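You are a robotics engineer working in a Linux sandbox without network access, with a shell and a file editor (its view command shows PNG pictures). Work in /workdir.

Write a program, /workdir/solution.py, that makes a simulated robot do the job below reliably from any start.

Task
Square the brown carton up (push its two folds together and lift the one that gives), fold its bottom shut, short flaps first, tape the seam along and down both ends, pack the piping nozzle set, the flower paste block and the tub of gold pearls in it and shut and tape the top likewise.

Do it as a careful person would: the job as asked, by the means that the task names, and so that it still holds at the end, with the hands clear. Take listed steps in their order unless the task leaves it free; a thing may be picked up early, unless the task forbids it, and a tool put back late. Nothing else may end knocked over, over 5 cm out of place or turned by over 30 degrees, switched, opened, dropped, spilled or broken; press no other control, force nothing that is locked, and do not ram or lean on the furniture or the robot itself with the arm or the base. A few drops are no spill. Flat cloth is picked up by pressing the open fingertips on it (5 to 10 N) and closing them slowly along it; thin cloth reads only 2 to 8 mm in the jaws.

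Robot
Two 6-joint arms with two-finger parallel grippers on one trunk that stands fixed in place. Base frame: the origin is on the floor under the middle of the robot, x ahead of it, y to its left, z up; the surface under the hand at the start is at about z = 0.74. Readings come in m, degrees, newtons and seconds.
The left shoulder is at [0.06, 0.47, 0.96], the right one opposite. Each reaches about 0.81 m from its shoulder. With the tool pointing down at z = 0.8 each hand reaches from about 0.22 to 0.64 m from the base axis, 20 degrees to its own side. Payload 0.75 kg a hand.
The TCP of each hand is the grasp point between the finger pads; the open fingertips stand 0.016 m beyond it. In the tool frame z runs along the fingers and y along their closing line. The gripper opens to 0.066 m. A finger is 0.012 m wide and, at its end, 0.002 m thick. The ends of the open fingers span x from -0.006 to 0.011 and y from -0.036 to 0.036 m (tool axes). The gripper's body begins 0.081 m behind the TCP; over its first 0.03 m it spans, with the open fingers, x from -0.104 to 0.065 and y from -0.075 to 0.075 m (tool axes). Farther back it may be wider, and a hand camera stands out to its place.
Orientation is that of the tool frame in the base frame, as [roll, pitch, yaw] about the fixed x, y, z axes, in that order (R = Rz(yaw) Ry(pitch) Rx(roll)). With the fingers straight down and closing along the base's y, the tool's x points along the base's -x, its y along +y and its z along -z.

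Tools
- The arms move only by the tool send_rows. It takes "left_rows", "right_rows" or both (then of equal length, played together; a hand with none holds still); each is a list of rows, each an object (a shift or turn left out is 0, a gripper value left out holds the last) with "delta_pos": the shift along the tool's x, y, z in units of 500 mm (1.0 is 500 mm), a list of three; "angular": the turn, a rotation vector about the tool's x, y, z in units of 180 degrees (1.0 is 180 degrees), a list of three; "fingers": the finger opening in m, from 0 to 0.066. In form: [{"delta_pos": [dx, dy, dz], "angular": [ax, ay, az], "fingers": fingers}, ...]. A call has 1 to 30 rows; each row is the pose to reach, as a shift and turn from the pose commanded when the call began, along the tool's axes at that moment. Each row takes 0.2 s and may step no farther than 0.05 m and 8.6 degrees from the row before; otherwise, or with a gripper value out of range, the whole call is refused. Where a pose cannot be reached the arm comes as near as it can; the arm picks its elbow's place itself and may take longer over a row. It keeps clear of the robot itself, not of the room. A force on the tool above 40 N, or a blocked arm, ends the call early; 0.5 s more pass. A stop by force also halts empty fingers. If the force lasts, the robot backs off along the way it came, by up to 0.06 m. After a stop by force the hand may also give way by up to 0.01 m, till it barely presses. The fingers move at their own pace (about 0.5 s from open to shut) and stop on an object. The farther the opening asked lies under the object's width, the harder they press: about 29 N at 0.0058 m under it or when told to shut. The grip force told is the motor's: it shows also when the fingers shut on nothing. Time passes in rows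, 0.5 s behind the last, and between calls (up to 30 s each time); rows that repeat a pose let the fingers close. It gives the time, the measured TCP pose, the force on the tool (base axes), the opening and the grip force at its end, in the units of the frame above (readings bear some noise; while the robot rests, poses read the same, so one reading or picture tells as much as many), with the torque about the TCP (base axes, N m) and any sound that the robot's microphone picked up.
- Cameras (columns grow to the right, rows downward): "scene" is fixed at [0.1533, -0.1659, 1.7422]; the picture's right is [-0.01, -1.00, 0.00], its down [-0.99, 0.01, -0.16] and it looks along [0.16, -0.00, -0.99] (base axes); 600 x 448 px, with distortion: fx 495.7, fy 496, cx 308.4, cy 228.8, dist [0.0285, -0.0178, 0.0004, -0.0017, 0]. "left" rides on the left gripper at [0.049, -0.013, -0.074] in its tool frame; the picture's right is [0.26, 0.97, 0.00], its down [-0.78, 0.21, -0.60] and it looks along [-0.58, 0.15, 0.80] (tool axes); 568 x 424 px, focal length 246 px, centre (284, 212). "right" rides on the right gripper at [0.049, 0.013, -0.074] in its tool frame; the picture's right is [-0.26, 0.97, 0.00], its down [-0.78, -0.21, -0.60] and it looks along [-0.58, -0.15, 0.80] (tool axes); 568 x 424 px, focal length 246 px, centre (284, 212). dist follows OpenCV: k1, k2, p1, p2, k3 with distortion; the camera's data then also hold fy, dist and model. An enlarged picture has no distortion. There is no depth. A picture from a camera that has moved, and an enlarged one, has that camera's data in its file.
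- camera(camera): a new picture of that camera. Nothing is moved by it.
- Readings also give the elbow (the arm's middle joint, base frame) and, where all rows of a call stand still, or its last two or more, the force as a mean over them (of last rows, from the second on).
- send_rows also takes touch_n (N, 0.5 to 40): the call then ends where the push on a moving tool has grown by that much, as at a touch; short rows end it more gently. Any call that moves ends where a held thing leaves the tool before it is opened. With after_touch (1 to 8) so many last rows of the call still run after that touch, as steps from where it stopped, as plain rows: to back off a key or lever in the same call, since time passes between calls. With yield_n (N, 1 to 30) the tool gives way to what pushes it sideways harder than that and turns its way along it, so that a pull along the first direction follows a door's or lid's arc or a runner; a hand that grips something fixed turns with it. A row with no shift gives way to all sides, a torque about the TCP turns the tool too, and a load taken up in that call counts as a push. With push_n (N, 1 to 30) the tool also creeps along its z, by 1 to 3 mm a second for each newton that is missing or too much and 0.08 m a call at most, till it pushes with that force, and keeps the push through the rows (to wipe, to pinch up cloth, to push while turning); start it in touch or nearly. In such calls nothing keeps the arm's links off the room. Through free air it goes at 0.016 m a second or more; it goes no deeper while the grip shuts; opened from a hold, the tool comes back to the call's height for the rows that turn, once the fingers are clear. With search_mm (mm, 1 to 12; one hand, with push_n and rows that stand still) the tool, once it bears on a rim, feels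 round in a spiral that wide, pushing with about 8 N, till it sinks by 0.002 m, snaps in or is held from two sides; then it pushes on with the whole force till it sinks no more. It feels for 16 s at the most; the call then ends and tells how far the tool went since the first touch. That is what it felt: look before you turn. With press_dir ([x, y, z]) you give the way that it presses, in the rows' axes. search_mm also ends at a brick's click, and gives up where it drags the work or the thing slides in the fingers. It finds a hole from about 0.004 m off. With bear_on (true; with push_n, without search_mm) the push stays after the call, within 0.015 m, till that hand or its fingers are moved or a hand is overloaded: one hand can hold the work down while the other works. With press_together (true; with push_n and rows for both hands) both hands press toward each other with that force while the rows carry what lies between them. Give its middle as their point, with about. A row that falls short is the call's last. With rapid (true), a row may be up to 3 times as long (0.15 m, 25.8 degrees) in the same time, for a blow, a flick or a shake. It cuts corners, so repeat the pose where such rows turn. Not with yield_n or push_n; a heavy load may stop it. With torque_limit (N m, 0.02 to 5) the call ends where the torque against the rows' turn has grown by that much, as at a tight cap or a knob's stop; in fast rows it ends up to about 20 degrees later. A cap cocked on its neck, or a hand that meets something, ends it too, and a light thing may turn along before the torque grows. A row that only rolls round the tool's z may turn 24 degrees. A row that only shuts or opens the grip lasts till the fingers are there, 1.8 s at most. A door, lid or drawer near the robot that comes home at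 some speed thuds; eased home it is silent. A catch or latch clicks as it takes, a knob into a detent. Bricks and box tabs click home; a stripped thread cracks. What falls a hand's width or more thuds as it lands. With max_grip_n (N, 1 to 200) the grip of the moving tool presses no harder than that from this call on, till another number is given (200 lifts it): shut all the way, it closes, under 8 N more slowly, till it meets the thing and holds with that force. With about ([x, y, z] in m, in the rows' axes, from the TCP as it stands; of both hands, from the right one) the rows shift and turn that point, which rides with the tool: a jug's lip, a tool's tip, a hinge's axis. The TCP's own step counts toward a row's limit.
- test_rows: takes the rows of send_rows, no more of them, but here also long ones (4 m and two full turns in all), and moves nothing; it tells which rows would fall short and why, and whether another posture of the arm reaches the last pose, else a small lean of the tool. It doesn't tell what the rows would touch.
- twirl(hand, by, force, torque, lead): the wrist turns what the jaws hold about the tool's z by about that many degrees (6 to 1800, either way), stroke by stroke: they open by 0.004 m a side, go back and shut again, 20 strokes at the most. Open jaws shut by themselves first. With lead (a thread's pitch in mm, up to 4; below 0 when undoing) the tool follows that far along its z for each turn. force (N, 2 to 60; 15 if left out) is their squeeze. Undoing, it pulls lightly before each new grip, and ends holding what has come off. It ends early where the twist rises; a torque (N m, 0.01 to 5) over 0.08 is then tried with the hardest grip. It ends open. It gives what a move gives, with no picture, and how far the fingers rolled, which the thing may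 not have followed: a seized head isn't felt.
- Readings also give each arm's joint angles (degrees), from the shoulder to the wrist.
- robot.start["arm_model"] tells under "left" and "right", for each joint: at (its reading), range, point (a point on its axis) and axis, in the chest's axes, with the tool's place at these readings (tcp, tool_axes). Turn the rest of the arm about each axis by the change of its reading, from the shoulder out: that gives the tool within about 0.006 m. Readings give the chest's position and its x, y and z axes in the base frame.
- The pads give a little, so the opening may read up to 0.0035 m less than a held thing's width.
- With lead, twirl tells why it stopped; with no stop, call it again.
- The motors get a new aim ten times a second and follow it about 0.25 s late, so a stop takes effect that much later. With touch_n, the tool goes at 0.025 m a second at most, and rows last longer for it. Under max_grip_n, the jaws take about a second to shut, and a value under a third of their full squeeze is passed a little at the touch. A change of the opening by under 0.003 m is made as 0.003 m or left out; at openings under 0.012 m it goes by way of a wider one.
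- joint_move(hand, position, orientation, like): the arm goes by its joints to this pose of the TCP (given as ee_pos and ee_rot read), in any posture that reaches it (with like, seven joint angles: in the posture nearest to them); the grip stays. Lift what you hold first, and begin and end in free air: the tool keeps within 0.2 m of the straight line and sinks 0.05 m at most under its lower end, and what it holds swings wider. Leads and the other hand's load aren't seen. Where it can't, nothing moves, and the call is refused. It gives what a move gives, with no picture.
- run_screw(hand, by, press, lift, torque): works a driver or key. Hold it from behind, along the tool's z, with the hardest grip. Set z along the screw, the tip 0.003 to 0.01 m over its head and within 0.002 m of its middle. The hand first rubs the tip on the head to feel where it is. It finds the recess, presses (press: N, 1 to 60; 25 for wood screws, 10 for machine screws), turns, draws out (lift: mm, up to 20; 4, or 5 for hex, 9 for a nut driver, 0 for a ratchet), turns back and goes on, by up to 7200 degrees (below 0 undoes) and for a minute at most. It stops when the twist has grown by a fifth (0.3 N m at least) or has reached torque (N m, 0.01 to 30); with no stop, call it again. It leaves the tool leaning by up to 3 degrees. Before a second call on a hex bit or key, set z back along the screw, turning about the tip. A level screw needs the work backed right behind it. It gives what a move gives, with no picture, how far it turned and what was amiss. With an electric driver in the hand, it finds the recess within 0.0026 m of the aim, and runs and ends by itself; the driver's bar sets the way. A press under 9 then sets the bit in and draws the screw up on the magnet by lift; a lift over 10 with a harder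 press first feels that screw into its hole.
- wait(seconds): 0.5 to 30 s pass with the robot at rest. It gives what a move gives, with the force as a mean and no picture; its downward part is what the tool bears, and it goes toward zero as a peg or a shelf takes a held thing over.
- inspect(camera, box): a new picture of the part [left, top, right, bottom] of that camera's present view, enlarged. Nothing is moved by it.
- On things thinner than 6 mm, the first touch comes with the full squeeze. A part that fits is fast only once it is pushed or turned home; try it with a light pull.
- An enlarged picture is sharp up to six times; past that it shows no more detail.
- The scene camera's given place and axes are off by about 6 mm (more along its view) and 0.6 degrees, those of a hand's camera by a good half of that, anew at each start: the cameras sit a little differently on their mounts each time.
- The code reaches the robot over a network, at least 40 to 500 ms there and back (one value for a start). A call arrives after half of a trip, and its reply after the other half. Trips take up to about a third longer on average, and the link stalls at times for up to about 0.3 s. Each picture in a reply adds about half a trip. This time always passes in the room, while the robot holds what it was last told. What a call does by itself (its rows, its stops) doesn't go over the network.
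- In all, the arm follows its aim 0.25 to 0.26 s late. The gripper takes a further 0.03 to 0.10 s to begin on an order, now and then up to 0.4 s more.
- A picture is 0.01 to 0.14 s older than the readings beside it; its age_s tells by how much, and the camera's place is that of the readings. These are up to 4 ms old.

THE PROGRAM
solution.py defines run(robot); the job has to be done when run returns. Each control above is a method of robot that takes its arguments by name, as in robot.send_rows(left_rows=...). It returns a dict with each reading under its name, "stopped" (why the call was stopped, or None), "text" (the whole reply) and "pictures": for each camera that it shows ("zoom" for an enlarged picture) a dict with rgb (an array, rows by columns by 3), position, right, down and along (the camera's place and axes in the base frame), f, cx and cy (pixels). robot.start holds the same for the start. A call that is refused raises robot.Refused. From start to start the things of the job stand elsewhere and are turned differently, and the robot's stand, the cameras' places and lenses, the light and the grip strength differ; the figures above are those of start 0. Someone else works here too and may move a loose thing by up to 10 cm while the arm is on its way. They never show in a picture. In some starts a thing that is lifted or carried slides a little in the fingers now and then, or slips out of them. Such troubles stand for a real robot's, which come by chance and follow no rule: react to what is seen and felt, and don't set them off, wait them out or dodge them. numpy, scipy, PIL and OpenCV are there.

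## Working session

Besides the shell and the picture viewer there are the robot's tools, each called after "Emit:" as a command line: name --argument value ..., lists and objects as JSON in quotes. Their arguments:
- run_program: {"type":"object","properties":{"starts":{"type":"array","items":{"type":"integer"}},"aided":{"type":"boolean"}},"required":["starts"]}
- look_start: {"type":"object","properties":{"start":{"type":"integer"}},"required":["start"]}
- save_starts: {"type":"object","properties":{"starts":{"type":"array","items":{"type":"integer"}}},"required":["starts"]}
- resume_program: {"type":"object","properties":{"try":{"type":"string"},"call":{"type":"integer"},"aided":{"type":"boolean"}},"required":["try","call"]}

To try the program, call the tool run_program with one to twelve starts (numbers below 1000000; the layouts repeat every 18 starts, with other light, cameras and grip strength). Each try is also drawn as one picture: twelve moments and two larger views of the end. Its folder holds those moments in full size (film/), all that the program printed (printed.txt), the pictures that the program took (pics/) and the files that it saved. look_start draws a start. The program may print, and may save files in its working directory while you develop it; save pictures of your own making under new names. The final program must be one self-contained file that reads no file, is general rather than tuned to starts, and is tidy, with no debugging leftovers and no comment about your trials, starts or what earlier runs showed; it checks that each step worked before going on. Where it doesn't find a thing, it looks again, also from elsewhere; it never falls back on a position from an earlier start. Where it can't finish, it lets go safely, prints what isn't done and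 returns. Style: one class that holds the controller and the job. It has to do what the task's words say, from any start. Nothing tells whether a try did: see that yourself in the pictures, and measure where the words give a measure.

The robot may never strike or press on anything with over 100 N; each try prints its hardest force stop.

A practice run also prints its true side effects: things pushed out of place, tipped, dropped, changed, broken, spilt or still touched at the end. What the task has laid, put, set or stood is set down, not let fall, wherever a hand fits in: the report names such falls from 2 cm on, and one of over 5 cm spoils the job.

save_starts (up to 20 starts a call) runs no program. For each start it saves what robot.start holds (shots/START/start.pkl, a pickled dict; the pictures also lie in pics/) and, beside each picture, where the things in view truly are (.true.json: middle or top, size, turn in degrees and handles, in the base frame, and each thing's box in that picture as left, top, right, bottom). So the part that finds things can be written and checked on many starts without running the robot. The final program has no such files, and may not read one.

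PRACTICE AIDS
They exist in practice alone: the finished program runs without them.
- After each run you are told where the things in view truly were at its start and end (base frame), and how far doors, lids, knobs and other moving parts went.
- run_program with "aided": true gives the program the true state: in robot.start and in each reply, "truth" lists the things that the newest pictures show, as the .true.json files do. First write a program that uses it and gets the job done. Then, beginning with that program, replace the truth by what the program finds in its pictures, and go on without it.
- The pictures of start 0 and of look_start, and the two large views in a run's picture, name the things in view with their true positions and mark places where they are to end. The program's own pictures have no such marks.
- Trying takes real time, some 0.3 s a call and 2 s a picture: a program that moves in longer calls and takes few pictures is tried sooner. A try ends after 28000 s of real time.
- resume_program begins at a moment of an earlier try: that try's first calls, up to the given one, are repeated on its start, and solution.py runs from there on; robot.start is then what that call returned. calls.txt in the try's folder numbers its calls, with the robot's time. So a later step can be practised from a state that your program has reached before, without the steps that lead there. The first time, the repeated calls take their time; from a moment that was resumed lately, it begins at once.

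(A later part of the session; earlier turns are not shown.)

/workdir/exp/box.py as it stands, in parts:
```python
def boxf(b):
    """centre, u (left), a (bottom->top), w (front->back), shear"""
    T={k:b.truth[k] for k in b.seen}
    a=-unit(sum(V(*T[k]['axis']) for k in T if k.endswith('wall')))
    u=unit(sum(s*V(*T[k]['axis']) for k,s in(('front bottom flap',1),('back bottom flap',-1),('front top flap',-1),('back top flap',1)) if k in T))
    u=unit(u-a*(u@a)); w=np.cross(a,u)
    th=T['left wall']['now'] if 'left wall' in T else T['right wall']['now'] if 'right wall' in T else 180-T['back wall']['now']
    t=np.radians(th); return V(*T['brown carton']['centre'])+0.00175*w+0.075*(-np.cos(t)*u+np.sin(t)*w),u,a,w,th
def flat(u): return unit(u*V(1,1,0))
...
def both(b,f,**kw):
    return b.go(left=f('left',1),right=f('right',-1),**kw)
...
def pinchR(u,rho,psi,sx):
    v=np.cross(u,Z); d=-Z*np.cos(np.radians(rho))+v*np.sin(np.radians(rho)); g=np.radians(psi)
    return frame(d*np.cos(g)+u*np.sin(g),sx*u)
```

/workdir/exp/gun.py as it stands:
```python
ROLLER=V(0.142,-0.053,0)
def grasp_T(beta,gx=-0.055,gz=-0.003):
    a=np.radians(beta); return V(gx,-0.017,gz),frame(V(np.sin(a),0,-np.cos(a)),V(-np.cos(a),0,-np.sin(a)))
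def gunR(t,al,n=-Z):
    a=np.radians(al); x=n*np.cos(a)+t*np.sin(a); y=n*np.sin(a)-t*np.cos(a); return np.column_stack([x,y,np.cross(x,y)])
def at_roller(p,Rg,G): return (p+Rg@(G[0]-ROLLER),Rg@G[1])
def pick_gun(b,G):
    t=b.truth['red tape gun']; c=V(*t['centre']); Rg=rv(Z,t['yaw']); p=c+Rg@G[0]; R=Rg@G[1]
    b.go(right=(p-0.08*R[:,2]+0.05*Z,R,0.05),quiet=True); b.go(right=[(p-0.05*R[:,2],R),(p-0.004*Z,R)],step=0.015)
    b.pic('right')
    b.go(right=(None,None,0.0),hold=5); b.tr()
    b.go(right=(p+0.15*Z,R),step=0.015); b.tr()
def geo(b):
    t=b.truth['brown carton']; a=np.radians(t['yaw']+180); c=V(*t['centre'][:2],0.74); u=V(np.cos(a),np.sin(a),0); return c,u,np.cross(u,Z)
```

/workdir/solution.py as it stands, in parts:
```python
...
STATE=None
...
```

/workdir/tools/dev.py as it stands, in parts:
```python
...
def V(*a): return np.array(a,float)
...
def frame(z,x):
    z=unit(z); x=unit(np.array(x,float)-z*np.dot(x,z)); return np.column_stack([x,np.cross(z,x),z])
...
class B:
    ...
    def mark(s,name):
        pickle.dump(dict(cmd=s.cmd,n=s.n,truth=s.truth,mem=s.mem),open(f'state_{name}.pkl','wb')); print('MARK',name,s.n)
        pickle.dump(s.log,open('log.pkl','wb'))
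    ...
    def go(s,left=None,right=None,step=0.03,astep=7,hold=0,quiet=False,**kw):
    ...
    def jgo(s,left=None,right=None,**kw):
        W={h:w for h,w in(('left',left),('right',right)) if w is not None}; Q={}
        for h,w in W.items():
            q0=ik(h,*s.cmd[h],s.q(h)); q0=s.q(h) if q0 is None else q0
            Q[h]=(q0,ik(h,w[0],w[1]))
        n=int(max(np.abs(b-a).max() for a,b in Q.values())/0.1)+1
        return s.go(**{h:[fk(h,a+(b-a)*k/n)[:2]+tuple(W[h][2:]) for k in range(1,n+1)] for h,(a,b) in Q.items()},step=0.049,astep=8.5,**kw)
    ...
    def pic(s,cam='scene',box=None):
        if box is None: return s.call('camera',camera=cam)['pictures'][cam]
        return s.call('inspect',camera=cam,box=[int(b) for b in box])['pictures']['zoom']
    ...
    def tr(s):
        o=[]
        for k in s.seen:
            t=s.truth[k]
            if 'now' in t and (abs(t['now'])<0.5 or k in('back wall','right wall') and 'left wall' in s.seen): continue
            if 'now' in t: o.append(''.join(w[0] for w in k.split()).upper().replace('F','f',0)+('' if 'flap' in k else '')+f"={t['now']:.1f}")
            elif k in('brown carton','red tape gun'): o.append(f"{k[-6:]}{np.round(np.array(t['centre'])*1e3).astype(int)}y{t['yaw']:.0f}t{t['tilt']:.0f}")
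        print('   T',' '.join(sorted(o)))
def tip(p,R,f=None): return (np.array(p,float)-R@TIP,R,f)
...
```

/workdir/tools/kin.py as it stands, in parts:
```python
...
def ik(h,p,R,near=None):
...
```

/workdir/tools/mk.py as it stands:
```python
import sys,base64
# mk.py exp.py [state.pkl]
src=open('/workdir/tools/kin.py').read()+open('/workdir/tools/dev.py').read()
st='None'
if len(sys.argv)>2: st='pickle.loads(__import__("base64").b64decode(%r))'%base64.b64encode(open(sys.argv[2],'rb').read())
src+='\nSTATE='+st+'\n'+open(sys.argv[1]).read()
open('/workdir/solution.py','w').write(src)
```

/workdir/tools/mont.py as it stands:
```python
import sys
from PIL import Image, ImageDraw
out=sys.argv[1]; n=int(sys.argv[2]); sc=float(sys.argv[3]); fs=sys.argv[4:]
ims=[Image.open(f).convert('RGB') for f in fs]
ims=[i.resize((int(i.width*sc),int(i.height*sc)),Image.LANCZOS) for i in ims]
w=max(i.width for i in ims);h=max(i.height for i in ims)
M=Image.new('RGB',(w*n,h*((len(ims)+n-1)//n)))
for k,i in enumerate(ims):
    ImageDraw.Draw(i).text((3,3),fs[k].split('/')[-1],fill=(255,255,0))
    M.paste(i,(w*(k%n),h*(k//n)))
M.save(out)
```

Emit:
resume_program --try "016_start15" --call 44 --aided true

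```text
start 15: the program ran to its end; ended at 102 s after 9 calls; force stops 0; side effects: kit gun was pushed out of place; picture: runs/017_start15/film.png
truly, at the start (base frame, m): brown carton middle [0.429, 0.009, 0.742], turned -82.0 degrees; piping nozzle set middle [0.338, 0.259, 0.76], turned -52.0 degrees; brown carton inside top [0.385, 0.002, 0.818], turned -82.0 degrees; flower paste block middle [0.457, 0.253, 0.757], turned 19.0 degrees; tub of gold pearls middle [0.557, 0.218, 0.772], turned -65.0 degrees; brown carton back bottom flap middle [0.363, -0.153, 0.751], turned to 0.0 degrees (shut 90.0, open 0.0); brown carton back wall middle [0.451, -0.14, 0.751], turned to 178.0 degrees (shut 90.0, open 0.0); brown carton front bottom flap middle [0.341, -0.004, 0.742], turned to 0.0 degrees (shut 90.0, open 0.0); brown carton left bottom flap middle [0.34, 0.026, 0.748], turned to 0.0 degrees (shut 90.0, open 0.0); brown carton left wall middle [0.424, 0.038, 0.748], turned to 2.0 degrees (shut 90.0, open 0.0); brown carton back top flap middle [0.539, -0.127, 0.751], turned to 0.0 degrees (shut 90.0, open 0.0); brown carton front top flap middle [0.517, 0.022, 0.742], turned to 0.0 degrees (shut 90.0, open 0.0); brown carton left top flap middle [0.508, 0.051, 0.748], turned to 0.0 degrees (shut 90.0, open 0.0); red tape gun middle [0.421, -0.368, 0.769], turned 25.0 degrees; carton leaflet middle [0.738, -0.047, 0.873], turned -94.0 degrees
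truly, at the end (base frame, m): brown carton middle [0.259, -0.031, 0.866], turned -88.0 degrees; piping nozzle set middle [0.338, 0.259, 0.76], turned -52.0 degrees; brown carton inside top [0.336, -0.028, 0.911], turned -88.0 degrees; flower paste block middle [0.458, 0.254, 0.757], turned 19.0 degrees; tub of gold pearls middle [0.557, 0.218, 0.772], turned -65.0 degrees; brown carton back bottom flap middle [0.417, -0.043, 0.955], turned to -6.8 degrees (shut 90.0, open 0.0); brown carton right bottom flap middle [0.339, -0.144, 0.951], turned to -0.0 degrees (shut 90.0, open 0.0); brown carton back wall middle [0.412, -0.043, 0.866], turned to 96.5 degrees (shut 90.0, open 0.0); brown carton left bottom flap middle [0.333, 0.07, 0.951], turned to 0.0 degrees (shut 90.0, open 0.0); brown carton front bottom flap middle [0.259, -0.031, 0.955], turned to 0.1 degrees (shut 90.0, open 0.0); brown carton right wall middle [0.339, -0.144, 0.866], turned to 83.5 degrees (shut 90.0, open 0.0); brown carton left wall middle [0.333, 0.07, 0.866], turned to 83.5 degrees (shut 90.0, open 0.0); brown carton back top flap middle [0.412, -0.043, 0.778], turned to 1.2 degrees (shut 90.0, open 0.0); brown carton right top flap middle [0.339, -0.144, 0.782], turned to -0.0 degrees (shut 90.0, open 0.0); brown carton left top flap middle [0.333, 0.07, 0.782], turned to 0.0 degrees (shut 90.0, open 0.0); brown carton front top flap middle [0.26, -0.031, 0.778], turned to 1.6 degrees (shut 90.0, open 0.0)
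truly, parts that move: brown carton back bottom flap turns from 90 (shut) to 0 (open) degrees: 0 at the start, -23.4 to 0 on the way, -6.8 at the end; brown carton back wall turns from 90 (shut) to 0 (open) degrees: 178 at the start, 45 to 178 on the way, 96.5 at the end; brown carton front bottom flap turns from 90 (shut) to 0 (open) degrees: 0 at the start, 0 to 0.1 on the way, 0.1 at the end; brown carton left bottom flap turns from 90 (shut) to 0 (open) degrees: 0 at the start, 0 to 0 on the way, 0 at the end; brown carton left wall turns from 90 (shut) to 0 (open) degrees: 2 at the start, 2 to 135 on the way, 83.5 at the end; brown carton back top flap turns from 90 (shut) to 0 (open) degrees: 0 at the start, 0 to 2.5 on the way, 1.2 at the end; brown carton front top flap turns from 90 (shut) to 0 (open) degrees: 0 at the start, 0 to 5.7 on the way, 1.6 at the end; brown carton left top flap turns from 90 (shut) to 0 (open) degrees: 0 at the start, 0 to 0 on the way, 0 at the end
46 R p[ 336  -78 1077] e[-4  2 -3] a[-0.6  0.3  0.6] F[-4 -5 -3] o2.3 q[ 57   6  84  -5  63 -36]
   T BBF=-9.9 FTF=1.3 LW=83.5 carton[244 -65 905]y-89t62
47 R p[ 399  -57 1056] e[-1  3 -4] a[-0.6  0.2  0.2] F[-8 -7 -5] o2.3 q[ 43  34  44  21  96 -42]
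   T BBF=-10.2 FTF=1.3 LW=83.5 carton[232 -44 958]y-88t92
49 R p[416 -45 990] e[-4  5  0] a[-0.2  0.2  0.5] F[0 0 2] o2.3 q[ 43  37  50  21  86 -46]
   T BBF=-10.3 FTF=1.3 LW=83.5 carton[250 -30 891]y-88t91
50 R p[432 -47 971] e[2 3 6] a[ 0.5  0.2 -0.1] F[ 5  1 13] o2.5 q[ 43  35  58  18  76 -49]
   T BBF=-4.1 BTF=2.5 FTF=1.3 LW=83.5 carton[270 -31 874]y-88t93
51 R p[428 -45 965] e[-2  5  0] a[0.  0.4 0.3] F[2 1 2] o40.5 q[ 43  35  58  17  75 -49]
   T BBF=-6.8 BTF=1.2 FTF=1.6 LW=83.5 carton[259 -31 866]y-88t90
52 R p[ 420  -93 1048] e[ -1   7 -12] a[-0.9  1.5  0.3] F[8 6 2] o40.5 q[ 39  18  73  22  69 -57]
   T BBF=-6.8 BTF=1.2 FTF=1.6 LW=83.5 carton[259 -31 866]y-88t90
(array([ 0.3355, -0.0372,  0.866 ]), array([-0.03  ,  0.9996,  0.    ]), array([-0., -0., -1.]), array([ 0.9996,  0.03  , -0.    ]), 83.5)
MARK a 53
```

```bash
cd /workdir; R=$(ls -d runs/* | tail -1); python3 tools/mont.py out/m.png 2 0.8 $(ls $R/pics/*.png | tail -2)
```

```text
(no output)
```

View /workdir/out/m.png

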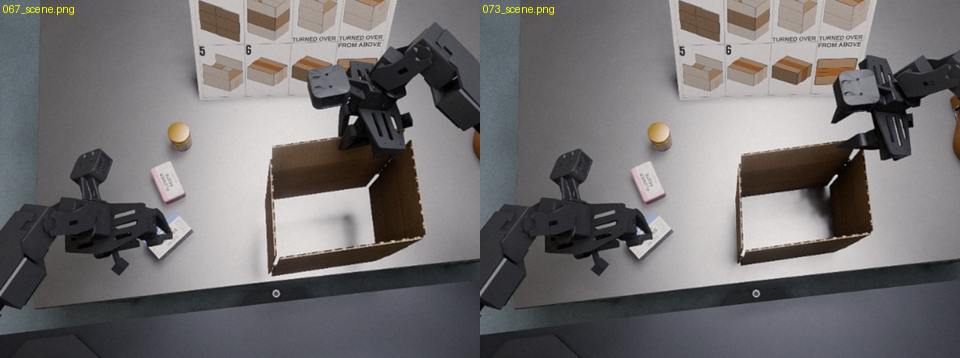

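```bash
cd /workdir
cat >> exp/box.py <<'EOF'
def lean(d,t,cube=1):
    """tool leaning toward horizontal d by t deg; cube=1: camera side underneath/outward"""
    a=np.radians(t); return frame(-d*np.sin(a)-Z*np.cos(a),cube*d)
def onflap(H,n,ph,r,off=0.0055):
    a=np.radians(ph); return H+r*(-n*np.sin(a)+Z*np.cos(a))+off*(n*np.cos(a)+Z*np.sin(a))
EOF
cat exp/gun.py exp/box.py > exp/e13.py; cat >> exp/e13.py <<'EOF'
def run(robot):
    b=B(robot,STATE); b.pic(); C,u,a,w,th=boxf(b); u=flat(u); v=np.cross(u,Z)
    def S(s,ph,t,r=0.048,off=0.0055,up=0):
        return tip(onflap(C+s*0.105*u+0.047*Z,s*u,ph,r,off)+up*Z,lean(s*u,t),0.0)
    b.jgo(left=S(1,0,50,off=0.06,up=0.04),right=S(-1,0,50,off=0.06,up=0.04))
    both(b,lambda h,s:[S(s,0,50,off=0.03),S(s,0,50)],step=0.015)
    for p0,p1 in((0,45),(45,90)):
        both(b,lambda h,s:[S(s,p,50) for p in np.linspace(p0,p1,5)[1:]],step=0.01); b.tr()
    b.pic()
    both(b,lambda h,s:S(s,90,50,up=0.07),step=0.015,quiet=True); b.tr()
    both(b,lambda h,s:[S(s,90,45,r=0.04),S(s,110,40,r=0.04),S(s,135,35,r=0.04)],step=0.01); b.tr(); b.pic()
    both(b,lambda h,s:S(s,90,45,up=0.06),step=0.015,quiet=True); b.tr()
    b.go(left=S(1,0,45,off=0.06,up=0.06),right=S(-1,0,45,off=0.06,up=0.06),quiet=True); b.pic(); b.tr(); b.mark('a')
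EOF
python3 tools/mk.py exp/e13.py runs/017_start15/state_a.pkl
```

```text
(no output)
```

Emit:
resume_program --try "017_start15" --call 53 --aided true

```text
start 15: the program ran to its end; ended at 119 s after 12 calls; force stops 0; side effects: kit gun was pushed out of place; picture: runs/018_start15/film.png
truly, at the start (base frame, m): brown carton middle [0.429, 0.009, 0.742], turned -82.0 degrees; piping nozzle set middle [0.338, 0.259, 0.76], turned -52.0 degrees; brown carton inside top [0.385, 0.002, 0.818], turned -82.0 degrees; flower paste block middle [0.457, 0.253, 0.757], turned 19.0 degrees; tub of gold pearls middle [0.557, 0.218, 0.772], turned -65.0 degrees; brown carton back bottom flap middle [0.363, -0.153, 0.751], turned to 0.0 degrees (shut 90.0, open 0.0); brown carton back wall middle [0.451, -0.14, 0.751], turned to 178.0 degrees (shut 90.0, open 0.0); brown carton front bottom flap middle [0.341, -0.004, 0.742], turned to 0.0 degrees (shut 90.0, open 0.0); brown carton left bottom flap middle [0.34, 0.026, 0.748], turned to 0.0 degrees (shut 90.0, open 0.0); brown carton left wall middle [0.424, 0.038, 0.748], turned to 2.0 degrees (shut 90.0, open 0.0); brown carton back top flap middle [0.539, -0.127, 0.751], turned to 0.0 degrees (shut 90.0, open 0.0); brown carton front top flap middle [0.517, 0.022, 0.742], turned to 0.0 degrees (shut 90.0, open 0.0); brown carton left top flap middle [0.508, 0.051, 0.748], turned to 0.0 degrees (shut 90.0, open 0.0); red tape gun middle [0.421, -0.368, 0.769], turned 25.0 degrees; carton leaflet middle [0.738, -0.047, 0.873], turned -94.0 degrees
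truly, at the end (base frame, m): brown carton middle [0.297, -0.002, 0.866], turned -26.0 degrees; piping nozzle set middle [0.338, 0.259, 0.76], turned -52.0 degrees; brown carton inside top [0.331, 0.067, 0.911], turned -26.0 degrees; flower paste block middle [0.458, 0.254, 0.757], turned 19.0 degrees; tub of gold pearls middle [0.557, 0.218, 0.772], turned -65.0 degrees; brown carton left bottom flap middle [0.262, 0.092, 0.951], turned to 0.1 degrees (shut 90.0, open 0.0); brown carton back bottom flap middle [0.42, 0.097, 0.955], turned to -7.1 degrees (shut 90.0, open 0.0); brown carton front bottom flap middle [0.298, -0.002, 0.955], turned to 1.1 degrees (shut 90.0, open 0.0); brown carton left wall middle [0.262, 0.092, 0.866], turned to 63.1 degrees (shut 90.0, open 0.0); brown carton back wall middle [0.418, 0.093, 0.866], turned to 116.9 degrees (shut 90.0, open 0.0); brown carton right bottom flap middle [0.453, -0.001, 0.951], turned to 1.2 degrees (shut 90.0, open 0.0); brown carton right wall middle [0.454, -0.002, 0.866], turned to 63.1 degrees (shut 90.0, open 0.0); brown carton left top flap middle [0.262, 0.092, 0.782], turned to 0.0 degrees (shut 90.0, open 0.0); brown carton back top flap middle [0.418, 0.093, 0.778], turned to -0.2 degrees (shut 90.0, open 0.0); brown carton front top flap middle [0.297, -0.002, 0.778], turned to -0.3 degrees (shut 90.0, open 0.0); brown carton right top flap middle [0.453, -0.002, 0.782], turned to -0.0 degrees (shut 90.0, open 0.0)
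truly, parts that move: brown carton back bottom flap turns from 90 (shut) to 0 (open) degrees: 0 at the start, -23.4 to 0 on the way, -7.1 at the end; brown carton back wall turns from 90 (shut) to 0 (open) degrees: 178 at the start, 95.5 to 178 on the way, 116.9 at the end; brown carton front bottom flap turns from 90 (shut) to 0 (open) degrees: 0 at the start, -1.7 to 1.1 on the way, 1.1 at the end; brown carton left bottom flap turns from 90 (shut) to 0 (open) degrees: 0 at the start, 0 to 3.7 on the way, 0.1 at the end; brown carton left wall turns from 90 (shut) to 0 (open) degrees: 2 at the start, 2 to 84.5 on the way, 63.1 at the end; brown carton back top flap turns from 90 (shut) to 0 (open) degrees: 0 at the start, -0.9 to 2.5 on the way, -0.2 at the end; brown carton front top flap turns from 90 (shut) to 0 (open) degrees: 0 at the start, -1.1 to 5.7 on the way, -0.3 at the end; brown carton left top flap turns from 90 (shut) to 0 (open) degrees: 0 at the start, 0 to 0 on the way, 0 at the end
55 L p[ 328  142 1013] e[-3  4  0] a[ 0.5  0.  -0. ] F[-3  4  0] o0.0 q[ 34  -3 117  56  48 -87]
55 R p[ 340 -207 1008] e[-1  6 -5] a[-0.3  1.1  0.7] F[6 2 0] o0.0 q[ 21  -4 119  56  61 -98]
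56 L p[330  88 974] e[-2  5  1] a[ 0.5 -0.2  0. ] F[-4  5  1] o0.0 q[ 41   6 114  61  40 -90]
56 R p[ 335 -157  972] e[-4  1 -1] a[-0.2  0.4  0.4] F[-4 -4  1] o0.0 q[  30    2  120   62   51 -101]
57 L p[333  54 963] e[0 6 0] a[ 0.7 -0.4  0. ] F[-2  6  0] o0.0 q[ 45  11 109  61  36 -87]
57 R p[ 336 -122  963] e[-3  1  0] a[-0.   0.4  0.1] F[-3 -4  3] o0.0 q[ 35   6 117  64  46 -99]
   T BBF=-6.8 BTF=0.9 FBF=-0.9 FTF=0.8 LBF=3.7 LW=43.9 RBF=3.3 carton[269 -32 866]y-50t90
58 L p[335  35 934] e[2 5 3] a[ 0.5 -0.3  0.3] F[-3  6  2] o0.0 q[ 46  16 108  66  33 -92]
58 R p[ 338 -102  937] e[1 3 6] a[ 0.6 -0.   0. ] F[-1 -4  7] o0.0 q[  37   11  116   69   42 -105]
   T BBF=-6.8 BTF=0.7 FBF=-1.7 FTF=-1.1 LBF=1.5 LW=30.1 RBF=4.1 carton[259 -26 866]y-39t90
   T BBF=-6.8 BTF=0.5 FBF=-1.7 LBF=1.5 LW=31.3 RBF=3.5 carton[256 -26 920]y-41t91
61 L p[335  36 935] e[ 2 -7 32] a[-3.2 -2.2  0.5] F[-8 10 21] o0.0 q[ 50  16 101  38  36 -65]
61 R p[ 335 -113  905] e[-2  4  2] a[0.3 0.3 0.4] F[-2 -1  1] o0.0 q[ 41  13 112  44  40 -82]
   T BBF=-7.1 BTF=-0.9 FBF=-1.4 LBF=2.5 LW=34.0 RBF=1.4 carton[259 -30 866]y-40t90
   T BBF=-7.1 FBF=0.9 LW=43.3 RBF=1.2 carton[310 -69 883]y1t78
   T BBF=-7.1 FBF=1.1 LW=63.1 RBF=1.2 carton[297  -2 866]y-26t90
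MARK a 65
```

```bash
cd /workdir; R=$(ls -d runs/* | tail -1); python3 tools/mont.py out/m.png 3 0.8 $(ls $R/pics/*.png | tail -3)
```

```text
(no output)
```

View /workdir/out/m.png

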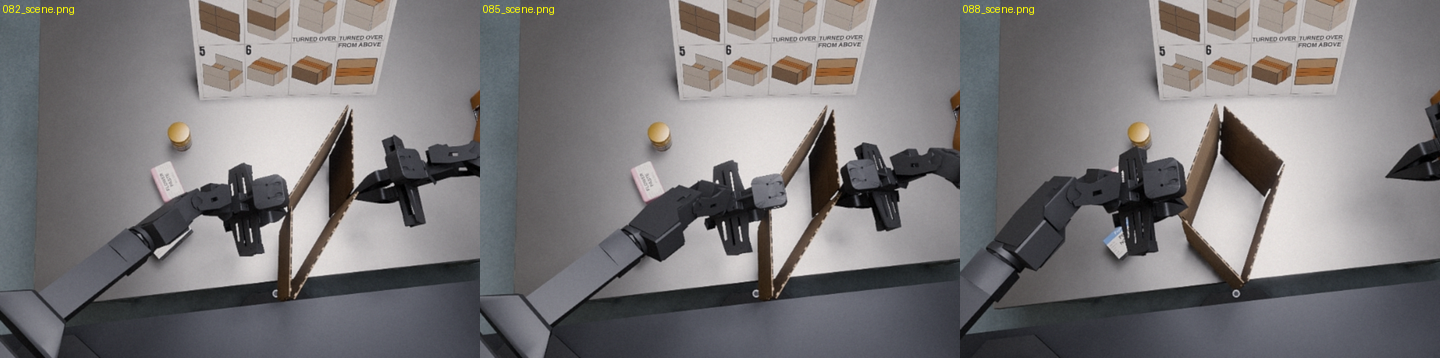

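```bash
cd /workdir; cat exp/gun.py exp/box.py > exp/e13.py; cat >> exp/e13.py <<'EOF'
def run(robot):
    b=B(robot,STATE); b.pic(); C,u,a,w,th=boxf(b); u=flat(u); v=np.cross(u,Z)
    def S(s,ph,t,r=0.05,off=0.0055,up=0):
        return tip(onflap(C+s*0.105*u+0.047*Z,s*u,ph,r,off)+up*Z,lean(s*u,t),0.066)
    b.jgo(left=S(1,0,50,off=0.06,up=0.04),right=S(-1,0,50,off=0.06,up=0.04),quiet=True)
    both(b,lambda h,s:[S(s,0,50,off=0.03),S(s,0,50)],step=0.015,quiet=True); b.tr()
    for p in(10,20,30,45,60,90):
        both(b,lambda h,s:S(s,p,50),step=0.008,quiet=p not in(45,90)); b.tr()
        if abs(boxf(b)[4]-90)>25: b.pic(); return
    b.pic()
    both(b,lambda h,s:S(s,90,50,up=0.07),step=0.015,quiet=True); b.tr()
    both(b,lambda h,s:[S(s,90,45,r=0.04),S(s,110,40,r=0.04),S(s,135,35,r=0.04)],step=0.01); b.tr(); b.pic()
    both(b,lambda h,s:S(s,90,45,up=0.06),step=0.015,quiet=True); b.tr()
    b.go(left=S(1,0,45,off=0.06,up=0.06),right=S(-1,0,45,off=0.06,up=0.06),quiet=True); b.pic(); b.tr(); b.mark('a')
EOF
python3 tools/mk.py exp/e13.py runs/017_start15/state_a.pkl
```

```text
(no output)
```

Emit:
resume_program --try "017_start15" --call 53 --aided true

```text
start 15: the program ran to its end; ended at 111 s after 6 calls; force stops 0; side effects: kit gun was pushed out of place; kit carton left bottom is still touched; kit carton right bottom is still touched; kit carton back bottom is still touched; picture: runs/019_start15/film.png
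truly, at the start (base frame, m): brown carton middle [0.429, 0.009, 0.742], turned -82.0 degrees; piping nozzle set middle [0.338, 0.259, 0.76], turned -52.0 degrees; brown carton inside top [0.385, 0.002, 0.818], turned -82.0 degrees; flower paste block middle [0.457, 0.253, 0.757], turned 19.0 degrees; tub of gold pearls middle [0.557, 0.218, 0.772], turned -65.0 degrees; brown carton back bottom flap middle [0.363, -0.153, 0.751], turned to 0.0 degrees (shut 90.0, open 0.0); brown carton back wall middle [0.451, -0.14, 0.751], turned to 178.0 degrees (shut 90.0, open 0.0); brown carton front bottom flap middle [0.341, -0.004, 0.742], turned to 0.0 degrees (shut 90.0, open 0.0); brown carton left bottom flap middle [0.34, 0.026, 0.748], turned to 0.0 degrees (shut 90.0, open 0.0); brown carton left wall middle [0.424, 0.038, 0.748], turned to 2.0 degrees (shut 90.0, open 0.0); brown carton back top flap middle [0.539, -0.127, 0.751], turned to 0.0 degrees (shut 90.0, open 0.0); brown carton front top flap middle [0.517, 0.022, 0.742], turned to 0.0 degrees (shut 90.0, open 0.0); brown carton left top flap middle [0.508, 0.051, 0.748], turned to 0.0 degrees (shut 90.0, open 0.0); red tape gun middle [0.421, -0.368, 0.769], turned 25.0 degrees; carton leaflet middle [0.738, -0.047, 0.873], turned -94.0 degrees
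truly, at the end (base frame, m): brown carton middle [0.268, -0.044, 0.866], turned -54.0 degrees; piping nozzle set middle [0.338, 0.259, 0.76], turned -52.0 degrees; brown carton inside top [0.33, 0.001, 0.911], turned -54.0 degrees; flower paste block middle [0.458, 0.254, 0.757], turned 19.0 degrees; tub of gold pearls middle [0.557, 0.218, 0.772], turned -65.0 degrees; brown carton left bottom flap middle [0.283, 0.051, 0.951], turned to 2.1 degrees (shut 90.0, open 0.0); brown carton right bottom flap middle [0.405, -0.119, 0.951], turned to 4.1 degrees (shut 90.0, open 0.0); brown carton left wall middle [0.283, 0.053, 0.866], turned to 60.8 degrees (shut 90.0, open 0.0); brown carton front bottom flap middle [0.268, -0.044, 0.955], turned to -0.2 degrees (shut 90.0, open 0.0); brown carton right wall middle [0.405, -0.122, 0.866], turned to 60.8 degrees (shut 90.0, open 0.0); brown carton back bottom flap middle [0.423, -0.022, 0.955], turned to -6.8 degrees (shut 90.0, open 0.0); brown carton back wall middle [0.42, -0.025, 0.866], turned to 119.2 degrees (shut 90.0, open 0.0); brown carton left top flap middle [0.283, 0.053, 0.782], turned to 0.0 degrees (shut 90.0, open 0.0); brown carton right top flap middle [0.405, -0.122, 0.782], turned to -0.0 degrees (shut 90.0, open 0.0); brown carton front top flap middle [0.268, -0.043, 0.778], turned to 1.3 degrees (shut 90.0, open 0.0); brown carton back top flap middle [0.419, -0.025, 0.778], turned to 1.1 degrees (shut 90.0, open 0.0)
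truly, parts that move: brown carton back bottom flap turns from 90 (shut) to 0 (open) degrees: 0 at the start, -6.8 to 0 on the way, -6.8 at the end; brown carton back wall turns from 90 (shut) to 0 (open) degrees: 178 at the start, 96.5 to 178 on the way, 119.2 at the end; brown carton front bottom flap turns from 90 (shut) to 0 (open) degrees: 0 at the start, -0.2 to 0.1 on the way, -0.2 at the end; brown carton left bottom flap turns from 90 (shut) to 0 (open) degrees: 0 at the start, 0 to 5.4 on the way, 2.1 at the end; brown carton left wall turns from 90 (shut) to 0 (open) degrees: 2 at the start, 2 to 83.5 on the way, 60.8 at the end; brown carton back top flap turns from 90 (shut) to 0 (open) degrees: 0 at the start, 0 to 1.2 on the way, 1.1 at the end; brown carton front top flap turns from 90 (shut) to 0 (open) degrees: 0 at the start, 0 to 1.6 on the way, 1.3 at the end; brown carton left top flap turns from 90 (shut) to 0 (open) degrees: 0 at the start, 0 to 0 on the way, 0 at the end
   T BBF=-6.8 BTF=1.2 FTF=1.4 LBF=1.5 LW=83.5 RBF=1.5 carton[263 -36 866]y-82t90
   T BBF=-6.8 BTF=1.2 FTF=1.4 LBF=5.4 LW=76.1 RBF=6.9 carton[253 -39 866]y-75t90
   T BBF=-6.8 BTF=1.1 FTF=1.3 LBF=2.1 LW=60.9 RBF=4.1 carton[268 -44 866]y-54t90
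```

```bash
cd /workdir; R=$(ls -d runs/* | tail -1); python3 tools/mont.py out/m.png 3 0.8 $(ls $R/pics/*.png | tail -3)
```

```text
(no output)
```

View /workdir/out/m.png

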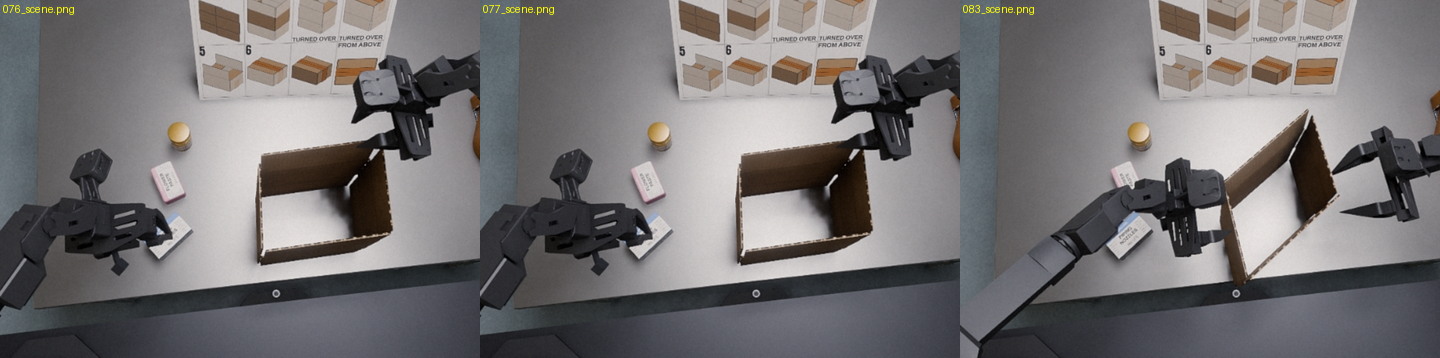

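```bash
cd /workdir
cat >> exp/box.py <<'EOF'
def side(u,s,t):
    """tool leaning outward along s*u, rail along u, housing toward the robot"""
    a=np.radians(t); return frame(-s*u*np.sin(a)-Z*np.cos(a),np.cross(u,Z))
EOF
cat exp/gun.py exp/box.py > exp/e14.py; cat >> exp/e14.py <<'EOF'
def run(robot):
    b=B(robot,STATE); b.n=49; b.pic()
    b.go(right=(V(0.435,-0.06,0.966),pinchR(Y,-8,20,-1)),step=0.008); b.tr()
    C,u,a,w,th=boxf(b); u=flat(u); v=np.cross(u,Z)
    def S(s,ph,t,r=0.05,off=0.0055,up=0,dv=0):
        return tip(onflap(C+s*0.105*u+0.047*Z,s*u,ph,r,off)+up*Z+dv*v,side(u,s,t),0.0)
    b.jgo(left=S(1,0,40,off=0.06,up=0.04,dv=0.05),quiet=True)
    b.go(left=[S(1,0,40,off=0.03,dv=0.05),S(1,0,40,dv=0.05)],step=0.015); b.tr()
    for p,dv in((15,0.05),(30,0.05),(45,0.045),(70,0.03),(100,0.01)):
        b.go(left=S(1,p,40 if p<90 else 33,dv=dv),step=0.008,quiet=p not in(45,100)); b.tr()
        if abs(boxf(b)[4]-90)>25: b.pic(); return
    b.pic()
    b.go(left=S(1,90,35,up=0.07),step=0.015,quiet=True); b.tr(); b.mark('a')
    for p in(120,135,150):
        b.go(left=S(1,p,20,r=0.04,dv=-0.01),step=0.008); b.tr()
    b.pic()
    b.go(left=S(1,90,35,up=0.07),step=0.015,quiet=True); b.tr(); b.mark('b')
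EOF
python3 tools/mk.py exp/e14.py
```

```text
(no output)
```

Emit:
resume_program --try "017_start15" --call 49 --aided true

```text
start 15: the program ran to its end; ended at 112 s after 10 calls; force stops 0; side effects: kit gun was pushed out of place; kit carton left bottom is still touched; kit carton back bottom is still touched; picture: runs/020_start15/film.png
truly, at the start (base frame, m): brown carton middle [0.429, 0.009, 0.742], turned -82.0 degrees; piping nozzle set middle [0.338, 0.259, 0.76], turned -52.0 degrees; brown carton inside top [0.385, 0.002, 0.818], turned -82.0 degrees; flower paste block middle [0.457, 0.253, 0.757], turned 19.0 degrees; tub of gold pearls middle [0.557, 0.218, 0.772], turned -65.0 degrees; brown carton back bottom flap middle [0.363, -0.153, 0.751], turned to 0.0 degrees (shut 90.0, open 0.0); brown carton back wall middle [0.451, -0.14, 0.751], turned to 178.0 degrees (shut 90.0, open 0.0); brown carton front bottom flap middle [0.341, -0.004, 0.742], turned to 0.0 degrees (shut 90.0, open 0.0); brown carton left bottom flap middle [0.34, 0.026, 0.748], turned to 0.0 degrees (shut 90.0, open 0.0); brown carton left wall middle [0.424, 0.038, 0.748], turned to 2.0 degrees (shut 90.0, open 0.0); brown carton back top flap middle [0.539, -0.127, 0.751], turned to 0.0 degrees (shut 90.0, open 0.0); brown carton front top flap middle [0.517, 0.022, 0.742], turned to 0.0 degrees (shut 90.0, open 0.0); brown carton left top flap middle [0.508, 0.051, 0.748], turned to 0.0 degrees (shut 90.0, open 0.0); red tape gun middle [0.421, -0.368, 0.769], turned 25.0 degrees; carton leaflet middle [0.738, -0.047, 0.873], turned -94.0 degrees
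truly, at the end (base frame, m): brown carton middle [0.302, -0.144, 0.871], turned -89.0 degrees; piping nozzle set middle [0.338, 0.259, 0.76], turned -52.0 degrees; brown carton inside top [0.38, -0.142, 0.913], turned -89.0 degrees; flower paste block middle [0.458, 0.254, 0.757], turned 19.0 degrees; tub of gold pearls middle [0.557, 0.218, 0.772], turned -65.0 degrees; brown carton back bottom flap middle [0.434, -0.054, 0.954], turned to -8.2 degrees (shut 90.0, open 0.0); brown carton left bottom flap middle [0.365, 0.005, 0.954], turned to 5.2 degrees (shut 90.0, open 0.0); brown carton left wall middle [0.36, 0.008, 0.869], turned to 125.5 degrees (shut 90.0, open 0.0); brown carton back wall middle [0.425, -0.054, 0.866], turned to 54.5 degrees (shut 90.0, open 0.0); brown carton front bottom flap middle [0.305, -0.144, 0.96], turned to 0.1 degrees (shut 90.0, open 0.0); brown carton right bottom flap middle [0.37, -0.205, 0.954], turned to -0.0 degrees (shut 90.0, open 0.0); brown carton left top flap middle [0.356, 0.008, 0.784], turned to 0.0 degrees (shut 90.0, open 0.0); brown carton right wall middle [0.367, -0.205, 0.869], turned to 125.5 degrees (shut 90.0, open 0.0); brown carton back top flap middle [0.421, -0.054, 0.778], turned to 1.3 degrees (shut 90.0, open 0.0); brown carton right top flap middle [0.363, -0.205, 0.784], turned to -0.0 degrees (shut 90.0, open 0.0); brown carton front top flap middle [0.299, -0.144, 0.782], turned to 1.3 degrees (shut 90.0, open 0.0)
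truly, parts that move: brown carton back bottom flap turns from 90 (shut) to 0 (open) degrees: 0 at the start, -23.4 to 0 on the way, -8.2 at the end; brown carton back wall turns from 90 (shut) to 0 (open) degrees: 178 at the start, 54.5 to 178 on the way, 54.5 at the end; brown carton front bottom flap turns from 90 (shut) to 0 (open) degrees: 0 at the start, 0 to 0.1 on the way, 0.1 at the end; brown carton left bottom flap turns from 90 (shut) to 0 (open) degrees: 0 at the start, 0 to 9.6 on the way, 5.2 at the end; brown carton left wall turns from 90 (shut) to 0 (open) degrees: 2 at the start, 2 to 125.5 on the way, 125.5 at the end; brown carton back top flap turns from 90 (shut) to 0 (open) degrees: 0 at the start, 0 to 1.3 on the way, 1.3 at the end; brown carton front top flap turns from 90 (shut) to 0 (open) degrees: 0 at the start, 0 to 5.7 on the way, 1.3 at the end; brown carton left top flap turns from 90 (shut) to 0 (open) degrees: 0 at the start, 0 to 0 on the way, 0 at the end
51 R p[433 -54 970] e[-2  5  4] a[ 0.8  0.1 -0.1] F[ 6  6 12] o2.3 q[ 41  37  55  21  81 -50]
   T BBF=-9.3 FTF=1.3 LW=83.5 carton[268 -37 871]y-88t92
54 L p[386  82 980] e[-3  3  2] a[ 0.3  0.  -0.3] F[-4  4 -1] o0.0 q[  39   14   96   40   49 -161]
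   T BBF=-9.2 FTF=1.3 LW=83.5 carton[268 -37 871]y-88t92
   T BBF=-9.1 FTF=1.3 LBF=2.0 LW=84.9 carton[267 -41 871]y-88t92
   T BBF=-9.0 FTF=1.3 LBF=7.4 LW=94.7 carton[269 -67 871]y-88t92
57 L p[388  51 968] e[4 9 0] a[0.7 0.1 0.5] F[-4  8  0] o0.0 q[  42   19   91   38   47 -156]
   T BBF=-8.5 FTF=1.3 LBF=9.6 LW=108.8 carton[ 279 -105  872]y-89t92
   T BBF=-8.2 BTF=1.3 FTF=1.3 LBF=5.2 LW=125.5 carton[ 302 -144  871]y-89t92
```

```bash
cd /workdir; R=$(ls -d runs/* | tail -1); python3 tools/mont.py out/m.png 2 0.9 $(ls $R/pics/*.png | tail -2)
```

```text
(no output)
```

View /workdir/out/m.png

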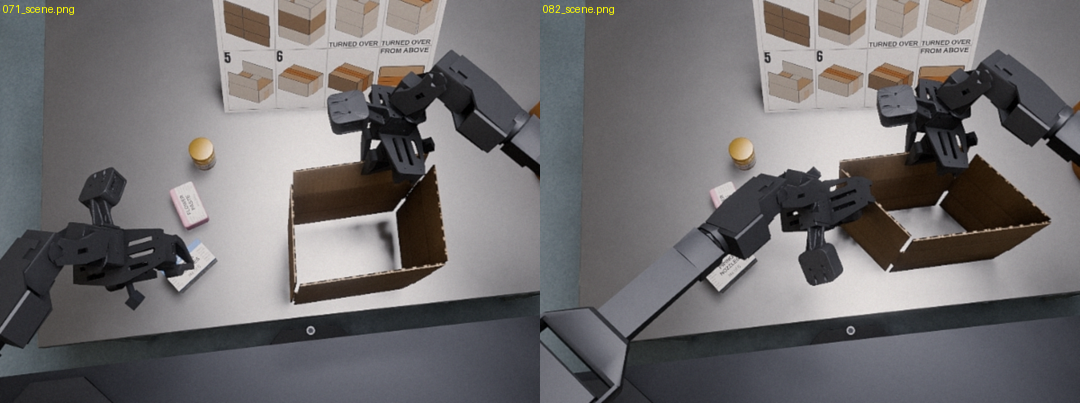

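```bash
cd /workdir
cat >> exp/box.py <<'EOF'
def U(g): a=np.radians(g); return V(-np.sin(a),np.cos(a),0)
def pinch_short(C,u,s,ph,r=0.058,psi=15,dv=0.015,f=None):
    v=np.cross(u,Z); a=np.radians(ph); e=-s*u*np.sin(a)+Z*np.cos(a); g=np.radians(psi)
    return C+s*0.1068*u+0.047*Z+r*e+dv*v,frame(-e*np.cos(g)+v*np.sin(g),-v),f
EOF
cat > /tmp/t.py <<'EOF'
exec(open('/workdir/tools/kin.py').read()+open('/workdir/tools/dev.py').read()+open('/workdir/exp/box.py').read())
for g in(0,20,40):
  print(g)
  for ph in(0,25,50):
    p,R,f=pinch_short(V(0.35,-0.1,0.866),U(g),-1,ph); q=ik('right',p,R); print('  ',ph,None if q is None else np.degrees(q).round())
EOF
python3 /tmp/t.py
cat exp/gun.py exp/box.py > exp/e15.py; cat >> exp/e15.py <<'EOF'
def run(robot):
    b=B(robot,STATE); b.n=49; b.pic(); u=U(35); v=np.cross(u,Z); C=V(0.35,-0.1,0.866); P=C+0.085*v-0.02*u
    b.go(right=[(P+0.135*Z,pinchR(u,-4,20,-1))],step=0.015); b.tr()
    b.go(right=[(P+0.104*Z,pinchR(u,-4,20,-1))],step=0.008); b.tr()
    b.go(right=(None,None,0.04),hold=2,quiet=True)
    b.go(right=(P+0.17*Z-0.03*u-0.02*v,pinchR(u,5,20,-1)),step=0.015,quiet=True); b.pic(); b.tr(); b.mark('a')
    C,u,a,w,th=boxf(b); u=flat(u); v=np.cross(u,Z); C=C+0.105*(-u)+0.105*u
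    b.jgo(right=pinch_short(C+0.07*Z,u,-1,0,f=0.05),quiet=True)
    b.go(right=pinch_short(C,u,-1,0),step=0.015); b.tr()
    b.go(right=(None,None,0),hold=3,quiet=True); b.tr()
    for ph in(15,30,45,55):
        b.go(right=pinch_short(C,u,-1,ph),step=0.01,astep=4,quiet=ph!=55); b.tr()
    b.pic()
    b.go(right=pinch_short(C,u,-1,20),step=0.01,astep=4,quiet=True); b.tr()
    b.go(right=(None,None,0.05),hold=3,quiet=True); b.tr()
    b.go(right=pinch_short(C,u,-1,15,r=0.14),step=0.015,quiet=True); b.tr(); b.pic(); b.mark('b')
EOF
python3 tools/mk.py exp/e15.py
```

```text
0
   0 [ 46.   4. 104. -12.  62.  51.]
   25 [ 56.  20.  86. -26.  87.  57.]
   50 [ 61.  38.  68. -38. 109.  53.]
20
   0 [41.  8. 98. -6. 60. 24.]
   25 [ 54.  18.  88. -30.  77.  39.]
   50 [ 63.  33.  78. -46.  94.  43.]
40
   0 [39. 14. 90.  0. 61. -1.]
   25 [ 53.  17.  90. -30.  66.  20.]
   50 [ 63.  27.  88. -53.  78.  34.]
```

Emit:
resume_program --try "017_start15" --call 49 --aided true

```text
start 15: the program ran to its end; ended at 122 s after 18 calls; force stops 0; side effects: kit gun was pushed out of place; picture: runs/021_start15/film.png
truly, at the start (base frame, m): brown carton middle [0.429, 0.009, 0.742], turned -82.0 degrees; piping nozzle set middle [0.338, 0.259, 0.76], turned -52.0 degrees; brown carton inside top [0.385, 0.002, 0.818], turned -82.0 degrees; flower paste block middle [0.457, 0.253, 0.757], turned 19.0 degrees; tub of gold pearls middle [0.557, 0.218, 0.772], turned -65.0 degrees; brown carton back bottom flap middle [0.363, -0.153, 0.751], turned to 0.0 degrees (shut 90.0, open 0.0); brown carton back wall middle [0.451, -0.14, 0.751], turned to 178.0 degrees (shut 90.0, open 0.0); brown carton front bottom flap middle [0.341, -0.004, 0.742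], turned to 0.0 degrees (shut 90.0, open 0.0); brown carton left bottom flap middle [0.34, 0.026, 0.748], turned to 0.0 degrees (shut 90.0, open 0.0); brown carton left wall middle [0.424, 0.038, 0.748], turned to 2.0 degrees (shut 90.0, open 0.0); brown carton back top flap middle [0.539, -0.127, 0.751], turned to 0.0 degrees (shut 90.0, open 0.0); brown carton front top flap middle [0.517, 0.022, 0.742], turned to 0.0 degrees (shut 90.0, open 0.0); brown carton left top flap middle [0.508, 0.051, 0.748], turned to 0.0 degrees (shut 90.0, open 0.0); red tape gun middle [0.421, -0.368, 0.769], turned 25.0 degrees; carton leaflet middle [0.738, -0.047, 0.873], turned -94.0 degrees
truly, at the end (base frame, m): brown carton middle [0.288, -0.161, 0.866], turned -48.0 degrees; piping nozzle set middle [0.338, 0.259, 0.76], turned -52.0 degrees; brown carton inside top [0.346, -0.11, 0.911], turned -48.0 degrees; flower paste block middle [0.458, 0.254, 0.757], turned 19.0 degrees; tub of gold pearls middle [0.557, 0.218, 0.772], turned -65.0 degrees; brown carton right bottom flap middle [0.413, -0.185, 0.949], turned to 20.3 degrees (shut 90.0, open 0.0); brown carton back bottom flap middle [0.415, -0.068, 0.955], turned to -6.4 degrees (shut 90.0, open 0.0); brown carton front bottom flap middle [0.288, -0.161, 0.955], turned to 0.1 degrees (shut 90.0, open 0.0); brown carton right wall middle [0.421, -0.196, 0.866], turned to 84.3 degrees (shut 90.0, open 0.0); brown carton back wall middle [0.412, -0.071, 0.866], turned to 95.7 degrees (shut 90.0, open 0.0); brown carton left bottom flap middle [0.279, -0.036, 0.951], turned to 0.0 degrees (shut 90.0, open 0.0); brown carton left wall middle [0.279, -0.036, 0.866], turned to 84.3 degrees (shut 90.0, open 0.0); brown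 carton right top flap middle [0.421, -0.196, 0.782], turned to -0.0 degrees (shut 90.0, open 0.0); brown carton back top flap middle [0.411, -0.072, 0.778], turned to 1.7 degrees (shut 90.0, open 0.0); brown carton front top flap middle [0.288, -0.161, 0.778], turned to 0.4 degrees (shut 90.0, open 0.0); brown carton left top flap middle [0.279, -0.036, 0.782], turned to 0.0 degrees (shut 90.0, open 0.0)
truly, parts that move: brown carton back bottom flap turns from 90 (shut) to 0 (open) degrees: 0 at the start, -10.3 to 0 on the way, -6.4 at the end; brown carton back wall turns from 90 (shut) to 0 (open) degrees: 178 at the start, 95.4 to 178 on the way, 95.7 at the end; brown carton front bottom flap turns from 90 (shut) to 0 (open) degrees: 0 at the start, 0 to 0.1 on the way, 0.1 at the end; brown carton left bottom flap turns from 90 (shut) to 0 (open) degrees: 0 at the start, 0 to 0 on the way, 0 at the end; brown carton left wall turns from 90 (shut) to 0 (open) degrees: 2 at the start, 2 to 84.6 on the way, 84.3 at the end; brown carton back top flap turns from 90 (shut) to 0 (open) degrees: 0 at the start, -0.3 to 2.8 on the way, 1.7 at the end; brown carton front top flap turns from 90 (shut) to 0 (open) degrees: 0 at the start, 0 to 2.4 on the way, 0.4 at the end; brown carton left top flap turns from 90 (shut) to 0 (open) degrees: 0 at the start, 0 to 0 on the way, 0 at the end
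51 R p[432 -68 998] e[ 1 -1 -3] a[-0.1  0.4 -0.3] F[-10  -8  -4] o2.3 q[ 40  46  32  21 103 -80]
   T BBF=-10.3 FTF=1.3 LW=83.5 carton[ 292 -143  882]y-53t85
52 R p[430 -64 970] e[-1  4  0] a[ 0.1  0.5 -0.1] F[8 7 9] o2.3 q[ 40  45  41  21  97 -82]
   T BBF=-6.4 FTF=1.5 LW=83.3 carton[ 286 -143  866]y-53t90
   T BBF=-6.3 FTF=1.5 LW=83.3 carton[ 286 -143  866]y-53t90
MARK a 55
57 R p[ 430 -182  973] e[ 2 -1  2] a[ 0.5 -0.1 -0.4] F[0 0 3] o50.4 q[38 13 91  0 61  1]
   T BBF=-6.3 FTF=1.5 LW=83.3 carton[ 286 -143  866]y-53t90
   T BBF=-6.4 FTF=1.2 LW=84.6 RBF=-1.7 carton[ 285 -157  866]y-48t90
   T BBF=-6.4 FTF=2.0 LW=84.6 RBF=11.6 carton[ 284 -158  866]y-48t90
   T BBF=-6.4 FTF=2.4 LW=84.6 RBF=26.8 carton[ 284 -158  866]y-48t90
   T BBF=-6.4 FTF=1.5 LW=84.6 RBF=42.2 carton[ 284 -159  867]y-48t90
62 R p[ 399 -142  948] e[-1  1  2] a[ 1.  -0.2 -0.3] F[-3 -5  2] o2.3 q[ 64  30  87 -56  83  38]
   T BBF=-6.4 FTF=1.5 LW=84.4 RBF=52.6 carton[ 286 -162  866]y-49t90
   T BBF=-6.4 BTF=2.8 LW=84.3 RBF=20.5 carton[ 289 -161  867]y-48t90
   T BBF=-6.4 BTF=1.7 LW=84.3 RBF=20.3 carton[ 288 -161  866]y-48t90
   T BBF=-6.4 BTF=1.7 LW=84.3 RBF=20.3 carton[ 288 -161  866]y-48t90
MARK b 67
```

```bash
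cd /workdir; R=$(ls -d runs/* | tail -1); python3 tools/mont.py out/m.png 3 0.8 $(ls $R/pics/*.png | tail -3)
```

```text
(no output)
```

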